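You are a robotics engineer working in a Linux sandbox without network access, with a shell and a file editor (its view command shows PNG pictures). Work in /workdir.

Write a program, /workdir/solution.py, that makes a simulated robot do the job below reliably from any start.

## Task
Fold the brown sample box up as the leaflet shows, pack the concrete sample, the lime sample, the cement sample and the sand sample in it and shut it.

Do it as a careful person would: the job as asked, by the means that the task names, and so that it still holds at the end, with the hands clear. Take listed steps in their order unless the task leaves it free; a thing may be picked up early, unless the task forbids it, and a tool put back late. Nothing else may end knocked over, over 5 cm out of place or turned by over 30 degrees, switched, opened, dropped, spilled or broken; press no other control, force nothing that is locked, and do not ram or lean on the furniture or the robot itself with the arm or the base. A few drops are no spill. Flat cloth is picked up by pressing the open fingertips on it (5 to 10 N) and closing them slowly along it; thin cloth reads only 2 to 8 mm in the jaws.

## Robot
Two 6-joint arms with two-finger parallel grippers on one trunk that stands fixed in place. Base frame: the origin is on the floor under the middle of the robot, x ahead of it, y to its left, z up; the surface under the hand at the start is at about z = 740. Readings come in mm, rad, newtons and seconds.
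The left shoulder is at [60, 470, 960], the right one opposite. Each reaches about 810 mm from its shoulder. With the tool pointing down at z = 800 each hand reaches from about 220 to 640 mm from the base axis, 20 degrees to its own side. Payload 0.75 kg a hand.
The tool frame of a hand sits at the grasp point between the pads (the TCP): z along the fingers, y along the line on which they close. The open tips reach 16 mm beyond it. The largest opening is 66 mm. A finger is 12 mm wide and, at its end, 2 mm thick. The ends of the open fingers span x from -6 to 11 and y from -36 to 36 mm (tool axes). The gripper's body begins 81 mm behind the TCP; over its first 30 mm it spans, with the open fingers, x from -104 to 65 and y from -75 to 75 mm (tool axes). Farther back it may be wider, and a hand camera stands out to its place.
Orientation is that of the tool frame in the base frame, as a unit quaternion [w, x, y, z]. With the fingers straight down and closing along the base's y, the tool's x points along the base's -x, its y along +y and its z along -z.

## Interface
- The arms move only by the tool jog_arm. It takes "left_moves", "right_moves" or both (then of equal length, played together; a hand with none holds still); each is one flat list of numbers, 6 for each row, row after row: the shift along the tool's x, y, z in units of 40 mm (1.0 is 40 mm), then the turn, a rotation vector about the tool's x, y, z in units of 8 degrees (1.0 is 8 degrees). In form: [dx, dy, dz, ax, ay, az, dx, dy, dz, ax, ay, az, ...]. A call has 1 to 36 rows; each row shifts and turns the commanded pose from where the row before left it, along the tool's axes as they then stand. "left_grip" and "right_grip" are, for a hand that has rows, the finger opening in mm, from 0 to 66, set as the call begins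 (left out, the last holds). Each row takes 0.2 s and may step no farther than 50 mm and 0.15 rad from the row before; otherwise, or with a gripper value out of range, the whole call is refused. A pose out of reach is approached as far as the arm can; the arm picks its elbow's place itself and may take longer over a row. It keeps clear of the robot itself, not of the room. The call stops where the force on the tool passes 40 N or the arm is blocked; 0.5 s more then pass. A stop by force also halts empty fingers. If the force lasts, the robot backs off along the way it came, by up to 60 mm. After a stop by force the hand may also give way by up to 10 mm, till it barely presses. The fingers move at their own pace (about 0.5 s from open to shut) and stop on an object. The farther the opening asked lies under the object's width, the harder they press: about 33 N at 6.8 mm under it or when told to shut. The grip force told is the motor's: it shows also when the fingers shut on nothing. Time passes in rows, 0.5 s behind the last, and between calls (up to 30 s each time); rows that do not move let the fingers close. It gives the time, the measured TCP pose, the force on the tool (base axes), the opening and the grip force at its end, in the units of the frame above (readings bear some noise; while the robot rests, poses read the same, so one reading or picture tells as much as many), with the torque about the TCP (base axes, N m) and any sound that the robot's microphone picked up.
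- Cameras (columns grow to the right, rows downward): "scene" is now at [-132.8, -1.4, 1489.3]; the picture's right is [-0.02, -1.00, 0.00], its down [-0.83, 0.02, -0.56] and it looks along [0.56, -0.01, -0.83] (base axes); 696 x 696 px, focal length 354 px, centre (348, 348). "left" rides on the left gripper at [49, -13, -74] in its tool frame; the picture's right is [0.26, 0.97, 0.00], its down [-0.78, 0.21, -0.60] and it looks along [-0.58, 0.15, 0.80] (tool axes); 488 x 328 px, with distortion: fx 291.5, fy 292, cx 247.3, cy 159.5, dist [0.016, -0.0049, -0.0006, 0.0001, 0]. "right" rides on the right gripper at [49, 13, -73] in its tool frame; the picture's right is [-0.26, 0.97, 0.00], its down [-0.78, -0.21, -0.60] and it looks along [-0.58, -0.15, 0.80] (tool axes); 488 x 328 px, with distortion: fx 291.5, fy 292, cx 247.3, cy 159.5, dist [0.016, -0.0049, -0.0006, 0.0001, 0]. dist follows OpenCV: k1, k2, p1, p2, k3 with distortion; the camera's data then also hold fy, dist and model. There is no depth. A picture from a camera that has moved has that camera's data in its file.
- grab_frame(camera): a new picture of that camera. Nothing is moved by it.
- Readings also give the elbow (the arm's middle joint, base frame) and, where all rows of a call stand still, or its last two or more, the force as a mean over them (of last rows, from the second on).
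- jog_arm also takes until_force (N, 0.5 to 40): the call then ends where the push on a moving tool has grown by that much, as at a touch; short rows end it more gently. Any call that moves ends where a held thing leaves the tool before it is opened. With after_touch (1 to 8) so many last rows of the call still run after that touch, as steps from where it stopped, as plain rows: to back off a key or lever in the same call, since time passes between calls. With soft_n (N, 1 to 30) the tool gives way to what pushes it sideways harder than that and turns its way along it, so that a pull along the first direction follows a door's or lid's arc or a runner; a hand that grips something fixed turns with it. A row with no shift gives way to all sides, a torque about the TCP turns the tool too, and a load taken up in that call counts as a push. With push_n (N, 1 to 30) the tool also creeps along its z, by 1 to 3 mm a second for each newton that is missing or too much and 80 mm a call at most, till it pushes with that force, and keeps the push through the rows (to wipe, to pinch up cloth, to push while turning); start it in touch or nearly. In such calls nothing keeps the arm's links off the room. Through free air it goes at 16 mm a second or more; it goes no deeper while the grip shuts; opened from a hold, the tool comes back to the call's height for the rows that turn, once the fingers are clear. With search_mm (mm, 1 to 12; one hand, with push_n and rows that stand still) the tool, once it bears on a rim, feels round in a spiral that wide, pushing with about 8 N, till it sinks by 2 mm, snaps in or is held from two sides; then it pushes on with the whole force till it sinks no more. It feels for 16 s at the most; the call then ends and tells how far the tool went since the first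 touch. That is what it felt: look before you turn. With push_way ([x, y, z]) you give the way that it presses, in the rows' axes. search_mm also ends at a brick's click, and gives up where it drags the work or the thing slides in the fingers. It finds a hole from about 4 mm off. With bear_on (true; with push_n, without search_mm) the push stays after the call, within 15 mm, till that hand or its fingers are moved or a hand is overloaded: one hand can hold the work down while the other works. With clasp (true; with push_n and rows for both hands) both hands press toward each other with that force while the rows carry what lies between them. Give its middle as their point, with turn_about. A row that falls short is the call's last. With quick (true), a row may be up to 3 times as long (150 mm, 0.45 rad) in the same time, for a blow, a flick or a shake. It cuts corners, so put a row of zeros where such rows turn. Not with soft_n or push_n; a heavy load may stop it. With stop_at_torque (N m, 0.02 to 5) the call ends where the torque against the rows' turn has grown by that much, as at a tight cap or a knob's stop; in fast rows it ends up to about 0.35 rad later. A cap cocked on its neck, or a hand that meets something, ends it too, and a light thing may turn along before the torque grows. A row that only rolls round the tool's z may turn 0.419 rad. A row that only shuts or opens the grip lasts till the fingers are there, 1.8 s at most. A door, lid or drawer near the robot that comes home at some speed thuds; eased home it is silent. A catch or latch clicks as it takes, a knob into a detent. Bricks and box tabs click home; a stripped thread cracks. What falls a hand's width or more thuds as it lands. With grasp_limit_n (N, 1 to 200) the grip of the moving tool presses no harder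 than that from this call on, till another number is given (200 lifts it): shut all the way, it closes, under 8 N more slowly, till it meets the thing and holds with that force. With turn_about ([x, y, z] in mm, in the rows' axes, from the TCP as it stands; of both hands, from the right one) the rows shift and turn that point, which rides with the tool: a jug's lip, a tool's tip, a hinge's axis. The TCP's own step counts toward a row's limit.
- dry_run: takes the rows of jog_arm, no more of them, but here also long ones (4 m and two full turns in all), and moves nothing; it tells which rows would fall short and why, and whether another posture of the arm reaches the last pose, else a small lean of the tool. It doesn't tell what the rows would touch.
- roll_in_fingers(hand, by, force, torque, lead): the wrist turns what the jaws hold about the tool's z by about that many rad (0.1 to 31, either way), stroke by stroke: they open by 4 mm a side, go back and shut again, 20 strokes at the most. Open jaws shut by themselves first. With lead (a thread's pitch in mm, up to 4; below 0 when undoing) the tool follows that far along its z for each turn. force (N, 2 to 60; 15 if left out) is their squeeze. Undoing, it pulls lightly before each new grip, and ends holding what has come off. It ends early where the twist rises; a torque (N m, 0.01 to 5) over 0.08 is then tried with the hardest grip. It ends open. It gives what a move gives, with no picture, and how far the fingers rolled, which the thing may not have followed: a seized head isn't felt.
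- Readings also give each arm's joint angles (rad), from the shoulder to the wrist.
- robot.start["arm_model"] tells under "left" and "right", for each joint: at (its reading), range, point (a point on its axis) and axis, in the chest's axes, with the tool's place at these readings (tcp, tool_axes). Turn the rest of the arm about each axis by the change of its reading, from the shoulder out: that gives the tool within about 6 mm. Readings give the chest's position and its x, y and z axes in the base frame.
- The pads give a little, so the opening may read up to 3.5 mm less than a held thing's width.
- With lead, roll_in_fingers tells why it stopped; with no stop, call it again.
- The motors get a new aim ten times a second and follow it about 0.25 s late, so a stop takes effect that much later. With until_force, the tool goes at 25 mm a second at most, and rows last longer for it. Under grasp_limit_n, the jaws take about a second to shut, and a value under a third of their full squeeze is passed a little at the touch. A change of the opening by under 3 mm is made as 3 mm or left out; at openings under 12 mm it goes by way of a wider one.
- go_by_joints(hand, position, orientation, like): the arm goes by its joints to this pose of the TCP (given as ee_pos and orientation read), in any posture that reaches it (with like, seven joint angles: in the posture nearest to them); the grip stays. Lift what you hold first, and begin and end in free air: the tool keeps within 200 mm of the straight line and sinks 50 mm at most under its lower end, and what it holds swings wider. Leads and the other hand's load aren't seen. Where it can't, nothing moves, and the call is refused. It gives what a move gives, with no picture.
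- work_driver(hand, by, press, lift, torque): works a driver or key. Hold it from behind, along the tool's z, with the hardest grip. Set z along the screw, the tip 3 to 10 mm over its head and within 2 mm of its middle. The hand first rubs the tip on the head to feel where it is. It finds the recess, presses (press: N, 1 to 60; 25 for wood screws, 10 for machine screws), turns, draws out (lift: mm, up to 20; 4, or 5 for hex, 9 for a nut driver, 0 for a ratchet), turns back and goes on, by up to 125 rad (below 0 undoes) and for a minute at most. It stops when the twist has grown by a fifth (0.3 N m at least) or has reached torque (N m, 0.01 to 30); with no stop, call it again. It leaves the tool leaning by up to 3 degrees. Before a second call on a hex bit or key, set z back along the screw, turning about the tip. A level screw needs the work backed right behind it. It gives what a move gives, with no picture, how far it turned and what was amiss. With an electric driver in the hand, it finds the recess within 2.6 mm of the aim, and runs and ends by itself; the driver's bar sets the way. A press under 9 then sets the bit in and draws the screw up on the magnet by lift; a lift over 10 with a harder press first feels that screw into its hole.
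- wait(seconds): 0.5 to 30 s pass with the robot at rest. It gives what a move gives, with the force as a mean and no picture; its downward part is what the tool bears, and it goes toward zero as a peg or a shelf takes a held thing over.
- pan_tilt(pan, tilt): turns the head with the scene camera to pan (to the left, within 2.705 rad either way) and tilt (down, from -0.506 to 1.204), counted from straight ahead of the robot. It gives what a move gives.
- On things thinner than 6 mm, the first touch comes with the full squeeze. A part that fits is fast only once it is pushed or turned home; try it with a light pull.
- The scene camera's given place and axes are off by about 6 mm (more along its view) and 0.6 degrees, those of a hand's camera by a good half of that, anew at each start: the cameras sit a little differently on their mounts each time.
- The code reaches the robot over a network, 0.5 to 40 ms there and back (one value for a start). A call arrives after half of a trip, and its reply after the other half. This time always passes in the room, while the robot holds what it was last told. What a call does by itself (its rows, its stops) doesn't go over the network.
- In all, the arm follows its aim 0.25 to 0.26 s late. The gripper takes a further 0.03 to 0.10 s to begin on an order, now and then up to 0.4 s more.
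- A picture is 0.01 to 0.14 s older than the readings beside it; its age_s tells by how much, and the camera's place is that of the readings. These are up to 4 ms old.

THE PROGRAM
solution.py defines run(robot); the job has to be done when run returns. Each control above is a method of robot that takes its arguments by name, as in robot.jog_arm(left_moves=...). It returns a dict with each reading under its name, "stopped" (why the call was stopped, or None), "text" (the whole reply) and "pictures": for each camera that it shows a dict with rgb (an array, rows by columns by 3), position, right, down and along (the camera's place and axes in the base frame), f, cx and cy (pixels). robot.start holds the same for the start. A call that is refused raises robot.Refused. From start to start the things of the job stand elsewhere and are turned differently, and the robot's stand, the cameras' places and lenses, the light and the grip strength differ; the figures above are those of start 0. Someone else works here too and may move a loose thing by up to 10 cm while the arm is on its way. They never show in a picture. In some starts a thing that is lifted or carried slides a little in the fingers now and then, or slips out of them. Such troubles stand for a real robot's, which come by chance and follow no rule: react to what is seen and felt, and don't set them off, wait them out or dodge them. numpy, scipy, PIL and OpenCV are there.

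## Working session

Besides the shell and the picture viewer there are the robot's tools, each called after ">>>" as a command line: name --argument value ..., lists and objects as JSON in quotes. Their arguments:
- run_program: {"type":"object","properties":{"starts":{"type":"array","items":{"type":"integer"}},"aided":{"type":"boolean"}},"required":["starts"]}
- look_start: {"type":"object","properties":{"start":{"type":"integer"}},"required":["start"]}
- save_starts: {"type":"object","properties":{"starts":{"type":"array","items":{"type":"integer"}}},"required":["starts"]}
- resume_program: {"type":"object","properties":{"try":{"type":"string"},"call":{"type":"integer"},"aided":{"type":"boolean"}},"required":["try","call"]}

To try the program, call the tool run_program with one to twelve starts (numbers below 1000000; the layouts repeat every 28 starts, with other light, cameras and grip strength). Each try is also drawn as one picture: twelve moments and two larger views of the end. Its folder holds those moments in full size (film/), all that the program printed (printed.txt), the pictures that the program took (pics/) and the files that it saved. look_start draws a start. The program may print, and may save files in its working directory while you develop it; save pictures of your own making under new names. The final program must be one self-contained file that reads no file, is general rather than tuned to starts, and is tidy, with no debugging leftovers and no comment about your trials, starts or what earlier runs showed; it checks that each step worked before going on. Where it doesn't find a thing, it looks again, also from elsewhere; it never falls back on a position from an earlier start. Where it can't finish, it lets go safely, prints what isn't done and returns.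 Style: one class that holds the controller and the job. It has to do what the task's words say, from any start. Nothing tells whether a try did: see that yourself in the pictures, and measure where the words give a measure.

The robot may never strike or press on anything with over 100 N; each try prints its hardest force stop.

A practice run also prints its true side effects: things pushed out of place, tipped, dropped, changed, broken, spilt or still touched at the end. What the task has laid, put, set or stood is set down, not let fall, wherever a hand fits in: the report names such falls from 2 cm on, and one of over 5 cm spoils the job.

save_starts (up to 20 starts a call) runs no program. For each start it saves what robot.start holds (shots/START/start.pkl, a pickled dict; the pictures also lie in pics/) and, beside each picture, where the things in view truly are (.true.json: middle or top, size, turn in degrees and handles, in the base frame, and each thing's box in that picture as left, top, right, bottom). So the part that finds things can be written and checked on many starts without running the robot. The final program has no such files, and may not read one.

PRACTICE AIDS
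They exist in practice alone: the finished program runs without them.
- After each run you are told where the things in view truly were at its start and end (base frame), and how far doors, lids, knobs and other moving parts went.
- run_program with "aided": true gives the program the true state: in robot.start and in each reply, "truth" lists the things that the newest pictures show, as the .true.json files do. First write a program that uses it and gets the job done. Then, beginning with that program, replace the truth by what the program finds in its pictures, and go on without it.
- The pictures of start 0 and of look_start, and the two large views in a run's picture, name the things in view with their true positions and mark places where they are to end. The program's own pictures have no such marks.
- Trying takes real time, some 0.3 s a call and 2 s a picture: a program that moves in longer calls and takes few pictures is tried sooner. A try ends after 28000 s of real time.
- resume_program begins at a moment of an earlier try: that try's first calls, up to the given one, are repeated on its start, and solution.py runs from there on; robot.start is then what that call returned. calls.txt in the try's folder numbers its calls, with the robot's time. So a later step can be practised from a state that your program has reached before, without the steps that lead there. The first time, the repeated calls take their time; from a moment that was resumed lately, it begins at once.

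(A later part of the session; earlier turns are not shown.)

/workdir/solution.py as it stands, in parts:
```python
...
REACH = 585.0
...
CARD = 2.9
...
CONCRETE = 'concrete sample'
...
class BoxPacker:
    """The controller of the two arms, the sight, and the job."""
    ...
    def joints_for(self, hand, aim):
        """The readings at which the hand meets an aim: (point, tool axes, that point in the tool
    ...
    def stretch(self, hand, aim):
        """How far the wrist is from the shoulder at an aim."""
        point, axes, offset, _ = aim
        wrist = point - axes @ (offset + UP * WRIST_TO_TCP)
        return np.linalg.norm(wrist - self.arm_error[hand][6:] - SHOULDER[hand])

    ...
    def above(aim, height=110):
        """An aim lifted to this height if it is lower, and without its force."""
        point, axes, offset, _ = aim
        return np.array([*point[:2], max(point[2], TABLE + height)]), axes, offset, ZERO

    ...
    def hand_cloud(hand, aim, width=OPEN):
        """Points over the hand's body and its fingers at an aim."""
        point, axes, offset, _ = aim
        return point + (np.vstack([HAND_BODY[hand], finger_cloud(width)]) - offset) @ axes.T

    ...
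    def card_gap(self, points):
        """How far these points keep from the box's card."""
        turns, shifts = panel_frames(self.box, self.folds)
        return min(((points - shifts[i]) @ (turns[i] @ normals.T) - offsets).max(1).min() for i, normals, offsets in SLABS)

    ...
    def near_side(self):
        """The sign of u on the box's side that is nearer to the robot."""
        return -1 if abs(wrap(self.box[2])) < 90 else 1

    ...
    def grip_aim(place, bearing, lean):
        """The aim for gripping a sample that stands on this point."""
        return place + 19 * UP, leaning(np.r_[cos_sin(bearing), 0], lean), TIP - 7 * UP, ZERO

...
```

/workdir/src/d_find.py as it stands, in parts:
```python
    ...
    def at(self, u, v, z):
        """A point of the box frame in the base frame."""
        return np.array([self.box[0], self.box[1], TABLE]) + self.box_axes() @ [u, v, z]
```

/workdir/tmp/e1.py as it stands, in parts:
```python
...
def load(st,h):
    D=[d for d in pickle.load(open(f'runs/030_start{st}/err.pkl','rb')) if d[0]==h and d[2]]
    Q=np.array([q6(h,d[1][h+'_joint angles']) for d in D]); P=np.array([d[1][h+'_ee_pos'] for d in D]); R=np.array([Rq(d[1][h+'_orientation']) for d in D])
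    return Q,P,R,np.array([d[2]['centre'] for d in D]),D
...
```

```bash
cd /workdir && cat > tmp/reachmap.py <<'E'
import pickle,numpy as np,sys
G={}; exec(open('/workdir/solution.py').read(),G); globals().update({k:v for k,v in G.items() if not k.startswith('__')})
S=pickle.load(open('runs/065_start10/states.pkl','rb'))
s=BoxPacker.__new__(BoxPacker); s.__dict__.update(pickle.loads(S[10][1])); print(s.box,s.samples[CONCRETE],s.folds['back wall'],s.folds['lid'])
hand=s.lid_hand
for x in (375,395,415,435):
    for y in (35,50,65,80):
        s.box=np.array([x,y,180.]); o=[]
        for name,u,v in ((CONCRETE,37,27),('cement sample',-40,33)):
            for lean in range(-24,49,8):
                ok=[]
                for b in (range(0,360,180) if name==CONCRETE else range(0,360,15)):
                    aim=s.grip_aim(s.at(u*s.near_side(),v,CARD),b,lean); q=s.joints_for(hand,aim)
                    if q is not None and abs(q[5])<2.7 and q[4]>.3 and s.stretch(hand,s.above(aim))<REACH-10: ok.append(s.card_gap(s.hand_cloud(hand,aim,52)))
                if ok: o.append(f'{lean}:{max(ok):.0f}')
            o.append('|')
        print(x,y,*o)
E
python3 tmp/reachmap.py; sed -n 1,400p src/d_find.py | grep -n "def \|score\|doubt\|shares"
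```

```text
[ 391.8   79.2 -180.7] [ 528.  -306.5   16. ] 32.28611950394906 22.604523584031206
375 35 -24:-0 -16:-1 -8:-1 0:-1 8:0 16:-1 24:-0 32:-0 40:-1 48:-1 | -24:4 -16:-0 -8:6 8:4 16:8 24:4 32:4 40:4 48:4 |
375 50 -24:-0 -16:-1 -8:-1 0:-1 8:-1 16:-1 24:-0 32:-0 40:-1 48:-1 | -24:1 -16:-0 16:8 24:4 32:4 40:4 48:4 |
375 65 -24:-0 -16:-1 -8:-1 8:-1 16:-1 24:-0 32:-0 40:-1 48:-1 | -24:1 -16:-0 16:1 24:4 32:1 40:1 48:2 |
375 80 -24:-0 -16:-1 16:-1 24:-0 32:-0 40:-1 48:-1 | -24:-0 24:2 32:1 40:1 48:2 |
395 35 -24:-0 -16:-1 -8:-1 0:-1 8:-1 16:-1 24:-0 32:-0 40:-1 48:-1 | -24:1 -16:-0 16:5 24:4 32:4 40:4 48:4 |
395 50 -24:-0 -16:-1 -8:-1 8:-1 16:-1 24:-0 32:-0 40:-1 48:-1 | -24:1 -16:-0 16:1 24:4 32:1 40:1 48:4 |
395 65 -24:-0 -16:-1 16:-1 24:-0 32:-0 40:-1 48:-1 | -24:-0 24:2 32:1 40:1 48:2 |
395 80 -24:-0 24:-0 32:-0 40:-1 48:-1 | -24:-0 24:-0 32:1 40:1 48:2 |
415 35 -24:-0 -16:-1 -8:-1 8:-1 16:-1 24:-0 32:-0 40:-1 48:-1 | -24:1 -16:-0 16:1 24:2 32:1 40:4 48:4 |
415 50 -24:-0 -16:-1 16:-1 24:-0 32:-0 40:-1 48:-1 | -24:-0 24:2 32:1 40:1 48:2 |
415 65 -24:-0 -16:-1 24:-0 32:-0 40:-1 48:-1 | -24:-1 24:-0 32:1 40:1 48:2 |
415 80 -24:-0 32:-0 40:-1 48:-1 | -24:-1 24:-1 32:1 40:0 48:2 |
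435 35 -24:-0 -16:-1 -8:-1 16:-1 24:-0 32:-0 40:-1 48:-1 | -24:-0 24:2 32:1 40:1 48:2 |
435 50 -24:-0 -16:-1 16:-1 24:-0 32:-0 40:-1 48:-1 | -24:-1 24:-0 32:1 40:1 48:2 |
435 65 -24:-0 24:-0 32:-0 40:-1 48:-1 | -24:-1 24:-1 32:1 40:0 48:2 |
435 80 32:-0 40:-1 48:-1 | 32:1 40:0 48:-1 |
1:    def find_surroundings(self, view):
21:    def find_sample(self, view, name, near=None, span=130):
49:            scores = np.array([cv2.matchTemplate(np.float32(feature), np.float32(part), cv2.TM_CCORR) for part in parts])
50:            _, score, _, (j, i) = cv2.minMaxLoc((scores.min(0) + scores.mean(0)) / 2 * free[half:-half, half:-half])
51:            found.append((score, xs[i + half], ys[j + half], yaw))
52:        self.score = max(found)[0]
56:    def block_patterns(x, y, yaw, foot):
66:    def viewing_aim(self, hand, target, bearing, elevation, distance, roll=0):
74:    def bearing(self, hand, point):
78:    def survey_aims(self, hand, count=8):
103:    def calibrate(self):
127:    def adjust(self, boxes, views):
129:        def model(x):
137:        x, self.doubt, shares = self.fit(model, mean, mean, spread, (60, 45, 30, 20, 12, 6, 3, 3))
138:        self.shares = shares
139:        if min(np.median(part) for part in np.array_split(shares, 2)) < .6:
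147:    def see_blank(self):
154:    def box_axes(self):
157:    def at(self, u, v, z):
```

```bash
cd /workdir && wc -l src/*.py && cat src/a_head.py src/b_ctrl.py
```

```text
  238 src/a_head.py
  276 src/b_ctrl.py
  144 src/c_sight.py
  160 src/d_find.py
  212 src/e_tools.py
  157 src/f_carry.py
  340 src/g_fold.py
  123 src/h_shut.py
   85 src/x_run.py
 1735 total
"""Fold the brown sample box as its leaflet shows, pack the four samples in it and shut it.

Lengths are in mm and forces in N; angles of the job are in degrees, those of the joints in rad.
The box frame has its origin on the table under the middle of the box's floor: v points to the
lid, u along the front wall and z up.
"""
import re
from contextlib import suppress
from functools import partial

import cv2
import numpy as np
from scipy import ndimage
from scipy.optimize import least_squares
from scipy.spatial.transform import Rotation

U, V, UP = np.eye(3)
ZERO = np.zeros(3)
TABLE = 740.0

# The arms: geometry, and how the soft joints answer to a load.
HANDS = ('left', 'right')
SIDE = {'left': 1, 'right': -1}
SHOULDER = {'left': np.array([60., 470., 960.]), 'right': np.array([60., -470., 960.])}
UPPER_ARM, FOREARM, WRIST_TO_TCP = np.array([59.55, 0., 300.]), 300.0, 199.8
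JOINT_LOW = np.array([-3.054, -1.815, 0.035, -3.054, -1.833, -3.054])
JOINT_HIGH = np.array([3.054, 1.222, 3.107, 3.054, 2.199, 3.054])
JOINT_STIFFNESS = np.array([43, 265, 227, 10.4, 37, 10.4])
JOINT_LAG = np.array([1.5, 11.5, 8, 4, 5, 4]) * 1e-3
JOINT_SAG = np.array([0, -2, 0, 0, -1.5, 0]) * 1e-3
REACH = 585.0
PLATFORM_EDGE, PLATFORM_TOP = 175.0, 833.0
TIP = np.array([2.5, 0., 16.])
OPEN = 66.0

# How far the readings may be off: six joint zeros, the arm's foot, a camera's place and turn.
ARM_SPREAD = np.array([.015, .008, .008, .045, .025, .045, 4, 4, 2])
CAMERA_SPREAD = {'left': np.array([2.5, 2.5, 3, .007, .007, .007]),
                 'right': np.array([2.5, 2.5, 3, .007, .007, .007]),
                 'scene': np.array([6, 6, 10, .011, .011, .011])}

CARD = 2.9


def blank_panels():
    """The blank's panels: name -> (parent, point on the hinge, way out from it, convex outlines)."""
    def band(near, far, half_near, half_far):
        return [(-half_near, near), (half_near, near), (half_far, far), (-half_far, far)]

    tabs = [[(s * 35, -162.7), (s * 70, -162.7), (s * 69, -165), (s * 36, -165)] for s in (1, -1)]
    panels = {
        'floor': (None, (0, 0), (0, 1), [band(-71.6, 71.7, 92, 92)]),
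        'front wall': ('floor', (0, -71.6), (0, -1), [band(-71.6, -114.5, 92.5, 92.5)]),
        'wall top': ('front wall', (0, -114.5), (0, -1), [band(-114.5, -121.2, 89.5, 89.5)]),
        'inner wall': ('wall top', (0, -121.2), (0, -1), [band(-121.2, -162.7, 89.5, 87), *tabs]),
        'back wall': ('floor', (0, 71.7), (0, 1), [band(71.7, 114.8, 92.3, 92.3)]),
        'lid': ('back wall', (0, 114.8), (0, 1), [band(114.8, 247.8, 87.5, 87.5)]),
        'flap': ('lid', (0, 247.8), (0, 1), [band(247.8, 282, 82.5, 71.7)])}
    for s in (1, -1):
        for name, parent, hinge, way, outline in (
                ('side', 'floor', (91.5, 0), (1, 0),
                 [(91.5, -68.2), (135.5, -68.2), (135.5, 68.2), (91.5, 68.2)]),
                ('back ear', ('side', s), (0, 68.2), (0, 1),
                 [(95.3, 68.2), (134, 68.2), (134, 100), (124, 117.3), (95.3, 117.3)]),
                ('front ear', ('side', s), (0, -68.2), (0, -1),
                 [(95.3, -68.2), (134.5, -68.2), (134.5, -104), (123, -124), (95.3, -124)]),
                ('wing', 'lid', (87, 0), (1, 0),
                 [(87, 239), (123.5, 227.3), (123.5, 157.7), (113, 139), (98, 124), (87, 120.7)])):
            mirror = np.array([s, 1])
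            panels[name, s] = (parent, hinge * mirror, way * mirror, [outline * mirror])
    return panels


def slab_faces(outline):
    """Outward normals and offsets of the faces of a piece of card with this convex outline."""
    corners = np.array(outline, float)
    edges = np.roll(corners, -1, 0) - corners
    normals = np.c_[edges[:, 1], -edges[:, 0]] / np.hypot(*edges.T)[:, None]
    normals *= np.sign(((corners - corners.mean(0)) * normals).sum(1))[:, None]
    return (np.vstack([np.c_[normals, np.zeros(len(corners))], UP, -UP]),
            np.r_[(corners * normals).sum(1), CARD, 0])


def rim_points(outlines):
    """Points along the upper and lower edges of a panel, and the way of the edge at each."""
    rows = []
    for outline in outlines:
        corners = np.array(outline, float)
        for a, b in zip(corners, np.roll(corners, -1, 0)):
            length = np.linalg.norm(b - a)
            for t in np.linspace(3, length - 3, int(length // 5)) if length > 9 else []:
                rows += [[*(a + (b - a) * t / length), z, *(b - a) / length, 0] for z in (0, CARD)]
    return np.array(rows)


PANELS = blank_panels()
FRONT = ['front wall', 'wall top', 'inner wall']
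BACK = ['back wall', 'lid']
SLABS = [(i, *slab_faces(o)) for i, panel in enumerate(PANELS.values()) for o in panel[3]]
RIM = np.vstack([rim_points(panel[3]) for panel in PANELS.values()])
RIM_PANEL = np.concatenate([[i] * len(rim_points(p[3])) for i, p in enumerate(PANELS.values())])


def unit(vector):
    return np.asarray(vector, float) / np.linalg.norm(vector)


def spin(vector):
    """The rotation matrix of a rotation vector."""
    return cv2.Rodrigues(np.array(vector, float))[0]


def turn(axis, degrees):
    return spin(unit(axis) * np.radians(degrees))


def turn_between(start, end):
    """The rotation vector, in the start's axes, that leads from one orientation to another."""
    return Rotation.from_matrix(start.T @ end).as_rotvec()


def cos_sin(degrees):
    return np.array([np.cos(np.radians(degrees)), np.sin(np.radians(degrees))])


def wrap(degrees):
    return (degrees + 180) % 360 - 180


def leaning(towards, lean, outwards=None, tilt=0):
    """Tool axes that point down with the camera on the side of `towards`; the hand's top leans
    that way by `lean` and then towards `outwards`, along which the fingers close, by `tilt`."""
    axes = turn(np.cross(UP, towards), lean) @ np.column_stack([towards, np.cross(towards, UP), -UP])
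    return turn(np.cross(UP, outwards), tilt) @ axes if tilt else axes


def arm_links(hand, q):
    """The TCP's place and axes at these joint angles, and each joint's point and axis."""
    shoulder = SHOULDER[hand]
    waist = spin(UP * q[0])
    elbow = shoulder + waist @ spin(V * q[1]) @ UPPER_ARM
    forearm = waist @ spin(V * (q[1] + q[2]))
    wrist = elbow + forearm[:, 2] * FOREARM
    rolled = forearm @ spin(UP * q[3])
    axes = rolled @ spin(V * q[4]) @ spin(UP * q[5])
    points = np.array([shoulder, shoulder, elbow, wrist, wrist, wrist])
    joint_axes = np.array([UP, waist[:, 1], waist[:, 1], forearm[:, 2], rolled[:, 1], axes[:, 2]])
    return wrist + axes[:, 2] * WRIST_TO_TCP, axes, points, joint_axes


def arm_joints(hand, tcp, axes):
    """The joint angles for a pose of the TCP, or None if it is out of reach."""
    wrist = tcp - WRIST_TO_TCP * axes[:, 2] - SHOULDER[hand]
    upper, crank = np.linalg.norm(UPPER_ARM), np.arctan2(UPPER_ARM[0], UPPER_ARM[2])
    cosine = (wrist @ wrist - upper ** 2 - FOREARM ** 2) / (2 * upper * FOREARM)
    if abs(cosine) > 1:
        return None
    bend = np.arccos(cosine)
    waist = np.arctan2(wrist[1], wrist[0])
    pitch = (np.arctan2(np.hypot(*wrist[:2]), wrist[2]) - crank
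             - np.arctan2(FOREARM * np.sin(bend), upper + FOREARM * cosine))
    m = (spin(UP * waist) @ spin(V * (pitch + bend + crank))).T @ axes
    return np.array([waist, pitch, bend + crank, np.arctan2(m[1, 2], m[0, 2]),
                     np.arccos(np.clip(m[2, 2], -1, 1)), np.arctan2(m[2, 1], -m[2, 0])])


def panel_frames(pose, folds):
    """For a box at pose (x, y, yaw) with these fold angles: each panel's turn and shift, which
    lead from the flat blank's coordinates to the base frame."""
    frames = {None: (turn(UP, pose[2]), np.array([pose[0], pose[1], TABLE]))}
    for name, (parent, hinge, way, _) in PANELS.items():
        axes, origin = frames[parent]
        if folds.get(name):
            fold, point = turn([way[1], -way[0], 0], folds[name]), np.array([*hinge, CARD / 2])
            axes, origin = axes @ fold, origin + axes @ (point - fold @ point)
        frames[name] = axes, origin
    return tuple(np.array([frames[name][k] for name in PANELS]) for k in (0, 1))


def on_panels(frames, panels, points):
    """Where points of the flat blank, each on its panel, lie in the base frame."""
    return np.einsum('nij,nj->ni', frames[0][panels], points) + frames[1][panels]


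def project(view, points):
    """The pixels at which a view shows these points; far outside for those behind it."""
    seen = (points - view['eye']) @ view['axes']
    return seen[..., :2] / np.maximum(seen[..., 2:], 1) * view['focal'] + view['centre']


def rays(view, pixels):
    flat = (pixels - view['centre']) / view['focal']
    return np.concatenate([flat, np.ones_like(flat[..., :1])], -1) @ view['axes'].T


def on_level(view, pixels, height):
    """The points at this height over the table that a view shows at these pixels."""
    ways = rays(view, np.asarray(pixels, float))
    return view['eye'] + ways * (TABLE + height - view['eye'][2]) / np.minimum(ways[..., 2:], -1e-6)


def shows_card(view, frames, pixels):
    """Whether the box, folded as the frames say, covers each of these pixels."""
    ways, covered = rays(view, pixels), np.zeros(len(pixels), bool)
    for panel, normals, offsets in SLABS:
        normals = normals @ frames[0][panel].T
        room = offsets - normals @ (view['eye'] - frames[1][panel])
        rate = normals @ ways.T + 1e-12
        depth = room[:, None] / rate
        covered |= np.where(rate < 0, depth, 0).max(0) < np.where(rate > 0, depth, np.inf).min(0)
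    return covered


def sample(image, pixels):
    """An image's values at these pixels; NaN outside of it."""
    grid = np.clip(pixels, -9, 9999).astype(np.float32).reshape(-1, pixels.shape[-2], 2)
    values = cv2.remap(image, grid, None, cv2.INTER_LINEAR, borderMode=cv2.BORDER_CONSTANT,
                       borderValue=(np.nan,) * 3)
    return values.reshape(pixels.shape[:-1] + image.shape[2:])


def table_grid(xs, ys, height=0):
    x, y = np.meshgrid(xs, ys, indexing='ij')
    return np.stack([x, y, np.full(x.shape, TABLE + height)], -1)


LEAFLET_SLOPE = 0.5

JAR_RADIUS, JAR_HEIGHT, JAR_LID = 23.5, 32.0, 13.0
BLOCK = np.array([70., 40., 28.])
CARRY_HEIGHT = 62
CONCRETE = 'concrete sample'
# The jars are told apart by their lids: how much of each lid's colour a pixel has.
LID_COLOURS = {
    'lime sample': lambda red, green, blue: np.log(red / green) / .65 - .25,
    'cement sample': lambda red, green, blue: np.log(green / np.maximum(red, blue)) / .35,
    'sand sample': lambda red, green, blue: np.log(np.minimum(green, red) / blue) / .5 - .45}
SAMPLES = (CONCRETE, *LID_COLOURS)


def corner_cloud(low, high):
    """Points over the surface of a block."""
    ticks = [np.linspace(a, b, int(np.ceil((b - a) / 12)) + 1) for a, b in zip(low, high)]
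    grid = np.stack(np.meshgrid(*ticks, indexing='ij'), -1).reshape(-1, 3)
    return grid[((grid == low) | (grid == high)).any(1)]


# The gripper's rail, wrist, camera and spare mount, in tool axes.
HAND_BODY = {hand: np.vstack([corner_cloud(*block) for block in (
    ((-22, -75, -111), (28, 75, -81)), ((-25, -32, -200), (25, 32, -111)),
    ((28, -13 * s - 18, -111), (66, -13 * s + 18, -68)), ((-108, -23, -140), (-25, 23, -92)))])
    for hand, s in SIDE.items()}
# The room that a carried sample takes up around the aimed point.
LOAD = corner_cloud((-36, -36, -19), (36, 36, 13))


def finger_cloud(width):
    """Points on the tapering fingers at this opening, in tool axes."""
    back = np.arange(0, 98, 8.)
    swell = np.minimum(back, 73) * .34
    return np.vstack([np.c_[2.5 + x * (5.5 + swell), y * (width / 2 + (2 + swell) * outer), 16 - back]
                      for x in (-1, 0, 1) for y in (-1, 1) for outer in (0, 1)])


class BoxPacker:
    """The controller of the two arms, the sight, and the job."""

    def __init__(self, robot):
        self.robot = robot
        self.reading = robot.start
        self.clicks = 0
        self.in_step = True
        self.arm_error = {hand: np.zeros(9) for hand in HANDS}
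        self.camera_error = {camera: np.zeros(6) for camera in CAMERA_SPREAD}
        self.table_colour = {}
        self.mount = {}
        self.commanded, self.aimed, self.joints, self.lag, self.trim = {}, {}, {}, {}, {}
        for hand in HANDS:
            tcp, axes = self.read_pose(hand)
            picture = robot.start['pictures'][hand]
            self.mount[hand] = (axes.T @ (picture['position'] - tcp), axes.T @ self.axes_of(picture))
            self.take_command(hand, tcp, axes)
        self.box = np.zeros(3)
        self.folds = {}
        self.folding = []
        self.front_hand, self.lid_hand = HANDS
        self.holding_down = self.in_hand = None
        self.samples = {}
        self.leaflet = None
        self.table_edge = 0.0

    # ---------------------------------------------------------------- the arms

    def read_pose(self, hand):
        w, x, y, z = self.reading[hand + '_orientation']
        return np.array(self.reading[hand + '_ee_pos'], float), Rotation.from_quat([x, y, z, w]).as_matrix()

    def read_joints(self, hand):
        angles, s = self.reading[hand + '_joint angles'], -SIDE[hand]
        return np.array([s * angles[0], angles[1], angles[3], s * angles[4], angles[5], s * angles[6]])

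    def true_pose(self, hand, q=None, error=None):
        """Where the TCP truly is at these readings of the joints."""
        error = self.arm_error[hand] if error is None else error
        tcp, axes = arm_links(hand, (self.read_joints(hand) if q is None else q) + error[:6])[:2]
        return tcp + error[6:], axes

    def take_command(self, hand, tcp, axes):
        """Note the pose that the robot now holds as its command for this hand."""
        self.commanded[hand] = tcp, axes
        self.joints[hand] = self.read_joints(hand)
        self.aimed[hand] = (*self.true_pose(hand), ZERO, ZERO)
        self.lag[hand], self.trim[hand] = np.zeros(6), np.zeros(6)

    def joints_for(self, hand, aim):
        """The readings at which the hand meets an aim: (point, tool axes, that point in the tool
        frame, force to exert there). None if the arm cannot get there."""
        point, axes, offset, _ = aim
        q = arm_joints(hand, point - axes @ offset - self.arm_error[hand][6:], axes)
        if q is None:
            return None
        q = q - self.arm_error[hand][:6]
        return q if (q > JOINT_LOW).all() and (q < JOINT_HIGH).all() else None

    def stretch(self, hand, aim):
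        """How far the wrist is from the shoulder at an aim."""
        point, axes, offset, _ = aim
        wrist = point - axes @ (offset + UP * WRIST_TO_TCP)
        return np.linalg.norm(wrist - self.arm_error[hand][6:] - SHOULDER[hand])

    def command_for(self, hand, aim):
        """The pose to command so that the soft joints come to rest at the aim, with its force."""
        q = self.joints_for(hand, aim)
        if q is None:
            raise RuntimeError(f'the {hand} hand cannot reach {aim[0].round()}')
        q = q + self.trim[hand]
        self.lag[hand] = np.clip(self.lag[hand] + 4 * (q - self.joints[hand]), -JOINT_LAG, JOINT_LAG)
        self.joints[hand] = q
        tcp, axes, points, joint_axes = arm_links(hand, q)
        torque = np.cross(joint_axes, tcp + axes @ aim[2] - points) @ aim[3] / 1000
        q = q + torque / JOINT_STIFFNESS + self.lag[hand] + JOINT_SAG
        return arm_links(hand, np.clip(q, JOINT_LOW + .005, JOINT_HIGH - .005))[:2]

    def note(self, reply):
        self.reading = {**self.reading, **reply}
        self.clicks += sum(line.count('click') for line in reply['text'].split('\n') if 'heard' in line)

    def move(self, paths, grip=None, step=30, rows=1, force_step=3, **options):
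        """Lead each hand through its aims, all in step, by at most `step` mm a row."""
        paths = {hand: path if isinstance(path, list) else [path] for hand, path in paths.items()}
        goals = []
        for leg in range(max(map(len, paths.values()))):
            count, legs = rows, {}
            for hand, path in paths.items():
                point, axes, offset, force = aim = path[min(leg, len(path) - 1)]
                point0, axes0, offset0, force0 = self.aimed[hand]
                point0, twist = point0 + axes0 @ (offset - offset0), turn_between(axes0, axes)
                legs[hand] = point0, point - point0, axes0, twist, offset, force0, force - force0
                self.aimed[hand] = aim
                count = max(count, np.linalg.norm(point - point0) / step, np.linalg.norm(twist) / .14,
                            np.linalg.norm(force - force0) / force_step)
            for t in np.linspace(0, 1, int(np.ceil(count - 1e-6)) + 1)[1:]:
                goals.append({
                    hand: self.command_for(hand, (point + shift * t, axes @ spin(twist * t), offset, force + rise * t))
                    for hand, (point, shift, axes, twist, offset, force, rise) in legs.items()})
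        options.update({hand + '_grip': float(width) for hand, width in (grip or {}).items()})
        self.jog(goals, options)

    def rows_to(self, goals):
        """The rows of one call that lead through the first of these goals (a pose for each hand),
        and the number of the row at which each is reached."""
        rows, ends = {hand: [] for hand in goals[0]}, [0]
        for goal in goals:
            legs = {hand: (tcp - self.commanded[hand][0], turn_between(self.commanded[hand][1], axes))
                    for hand, (tcp, axes) in goal.items()}
            count = 1 + int(max(max(np.linalg.norm(shift) / 49, np.linalg.norm(twist) / .148)
                                for shift, twist in legs.values()))
            if ends[-1] + count > 36:
                break
            for hand, (shift, twist) in legs.items():
                for i in range(count):
                    axes = self.commanded[hand][1] @ spin(twist * i / count)
                    rows[hand] += (np.r_[axes.T @ shift / 40, np.degrees(twist) / 8] / count).tolist()
            ends.append(ends[-1] + count)
            self.commanded.update(goal)
        return {hand + '_moves': moves for hand, moves in rows.items()}, ends[1:]

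    def jog(self, goals, options):
        """Command these goals, one a row. Card that springs from the fingers is no reason to give up."""
        repeats = 3
        while goals:
            moves, ends = self.rows_to(goals)
            self.note(self.robot.jog_arm(**moves, **options))
            if stop := self.reading['stopped']:
                self.in_step, repeats = False, repeats - 1
                if self.in_hand or 'left the tool' not in stop or not repeats:
                    for hand in HANDS:
                        self.take_command(hand, *self.read_pose(hand))
                    raise RuntimeError(stop)
                goals = [{**self.commanded, **goal} for goal in goals]
                self.commanded = {hand: self.read_pose(hand) for hand in HANDS}
                ends = [end for end in ends if end < int(re.search(r'\d+', stop).group())]
            goals = goals[len(ends):]

    def make_up(self, hand):
        """From now on, add to the hand's commands most of what its readings differ from the aim."""
        miss = self.joints_for(hand, self.aimed[hand]) - self.read_joints(hand)
        self.trim[hand] = self.trim[hand] + .8 * miss * (abs(miss) > .0012)

    def settle(self, *hands):
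        """In free air: bring the hands exactly to their aims."""
        for _ in range(2):
            for hand in hands:
                self.make_up(hand)
            self.move({hand: self.aimed[hand] for hand in hands})

    def lead(self, hand, aims, step=6):
        """Lead a hand through aims against a springy load, making up for its miss at each."""
        for aim in aims:
            self.make_up(hand)
            self.move({hand: aim}, step=step)

    def wait(self, seconds):
        self.note(self.robot.wait(seconds=seconds))

    @staticmethod
    def above(aim, height=110):
        """An aim lifted to this height if it is lower, and without its force."""
        point, axes, offset, _ = aim
        return np.array([*point[:2], max(point[2], TABLE + height)]), axes, offset, ZERO

    @staticmethod
    def backed(aim, distance, aside=0):
        """An aim drawn back along the fingers, and shifted towards the camera's side."""
        return aim[0] + aim[1] @ [aside, 0, -distance], *aim[1:]

    def way_between(self, hand, start, end):
        """Aims along which the joints turn evenly from one aim to another, with no dip between."""
        ends = [self.joints_for(hand, aim) for aim in (start, end)]
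        if ends[0] is None or ends[1] is None:
            raise RuntimeError(f'the {hand} hand cannot reach {end[0].round()}')
        way, low, change = [], (start[0] + start[1] @ (end[2] - start[2]))[2], abs(ends[1] - ends[0])
        count = max(change.max() / .12, np.linalg.norm(turn_between(start[1], end[1])) / .11, change[:3].max() / .07)
        for t in np.linspace(0, 1, int(count) + 2)[1:]:
            tcp, axes = self.true_pose(hand, ends[0] + (ends[1] - ends[0]) * t)
            way.append(self.above((tcp + axes @ end[2], axes, end[2], ZERO), low + (end[0][2] - low) * t - TABLE))
        return way

    def route(self, hand, aims, height):
        """The way from where the hand is to over these aims, at this height or as the box demands."""
        way = [self.above(self.aimed[hand], height)]
        for aim in aims:
            way += self.way_between(hand, way[-1], self.above(aim, height))
        return list(map(self.above, way, ndimage.maximum_filter1d([self.clear_height(hand, aim) for aim in way], 3)))

    def travel(self, aims, grip=None, height=110):
        """Lift the hands and take them over their aims."""
        self.trim.update({hand: np.zeros(6) for hand in aims})
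        self.move({hand: self.route(hand, [aim], height) for hand, aim in aims.items()}, grip, step=45)

    def clear_height(self, hand, aim):
        """The height to which an aim has to be lifted for the hand and its load to be over the box."""
        cloud = np.vstack([self.hand_cloud(hand, aim), aim[0] + LOAD * (self.in_hand == hand)])
        top = on_panels(panel_frames(self.box, self.folds), RIM_PANEL, RIM[:, :3])[:, 2].max()
        margin = 24 if top > TABLE + 100 else 12
        rises = np.arange(0, top + margin - cloud[:, 2].min(), 6)[::-1]
        return aim[0][2] - TABLE + next((rise + 8 for rise in rises if self.card_gap(cloud + rise * UP) < margin), 0)

    def park(self, *hands):
        """Take the hands to their own sides, out of the scene camera's way."""
        rests = {hand: (np.array([310., SIDE[hand] * 500, 975.]), leaning(-U, 0), TIP, ZERO) for hand in hands}
        rests = {hand: aim for hand, aim in rests.items() if np.linalg.norm(aim[0] - self.aimed[hand][0]) > 40}
        if rests:
            self.travel(rests)
        if len(hands) == 2 and not self.in_step:
            self.get_in_step()

    def get_in_step(self):
        """A stop leaves the robot's command unknown by some millimetres: set it outright."""
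        for hand in HANDS:
            tcp, axes = self.read_pose(hand)
            self.note(self.robot.go_by_joints(
                hand=hand, position=tcp.tolist(), like=self.reading[hand + '_joint angles'],
                orientation=np.roll(Rotation.from_matrix(axes).as_quat(), 1).tolist()))
            self.commanded[hand] = tcp, axes
        self.in_step = True

    @staticmethod
    def hand_cloud(hand, aim, width=OPEN):
        """Points over the hand's body and its fingers at an aim."""
        point, axes, offset, _ = aim
        return point + (np.vstack([HAND_BODY[hand], finger_cloud(width)]) - offset) @ axes.T

    def clearance(self, hand, aim, width=OPEN):
        """The room that the hand has at an aim from the table, the platform and the leaflet."""
        cloud = self.hand_cloud(hand, aim, width)
        platform = np.hypot(np.maximum(cloud[:, 0] - PLATFORM_EDGE, 0),
                            np.maximum(cloud[:, 2] - PLATFORM_TOP, 0))
        table = cloud[:len(HAND_BODY[hand]), 2].min() - TABLE + 15
        return min(table, platform.min(), self.leaflet_gap(cloud).min())

    def card_gap(self, points):
        """How far these points keep from the box's card."""
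        turns, shifts = panel_frames(self.box, self.folds)
        return min(((points - shifts[i]) @ (turns[i] @ normals.T) - offsets).max(1).min() for i, normals, offsets in SLABS)

    def leaflet_gap(self, points):
        """How far points are in front of the leaflet or beside it."""
        middle, along, half = self.leaflet
        away = points - middle
        ahead = away @ np.cross(UP, along) + LEAFLET_SLOPE * away[:, 2]
        beside = np.maximum(abs(away @ along) - half, 0)
        return np.hypot(np.maximum(ahead, 0), beside)
```

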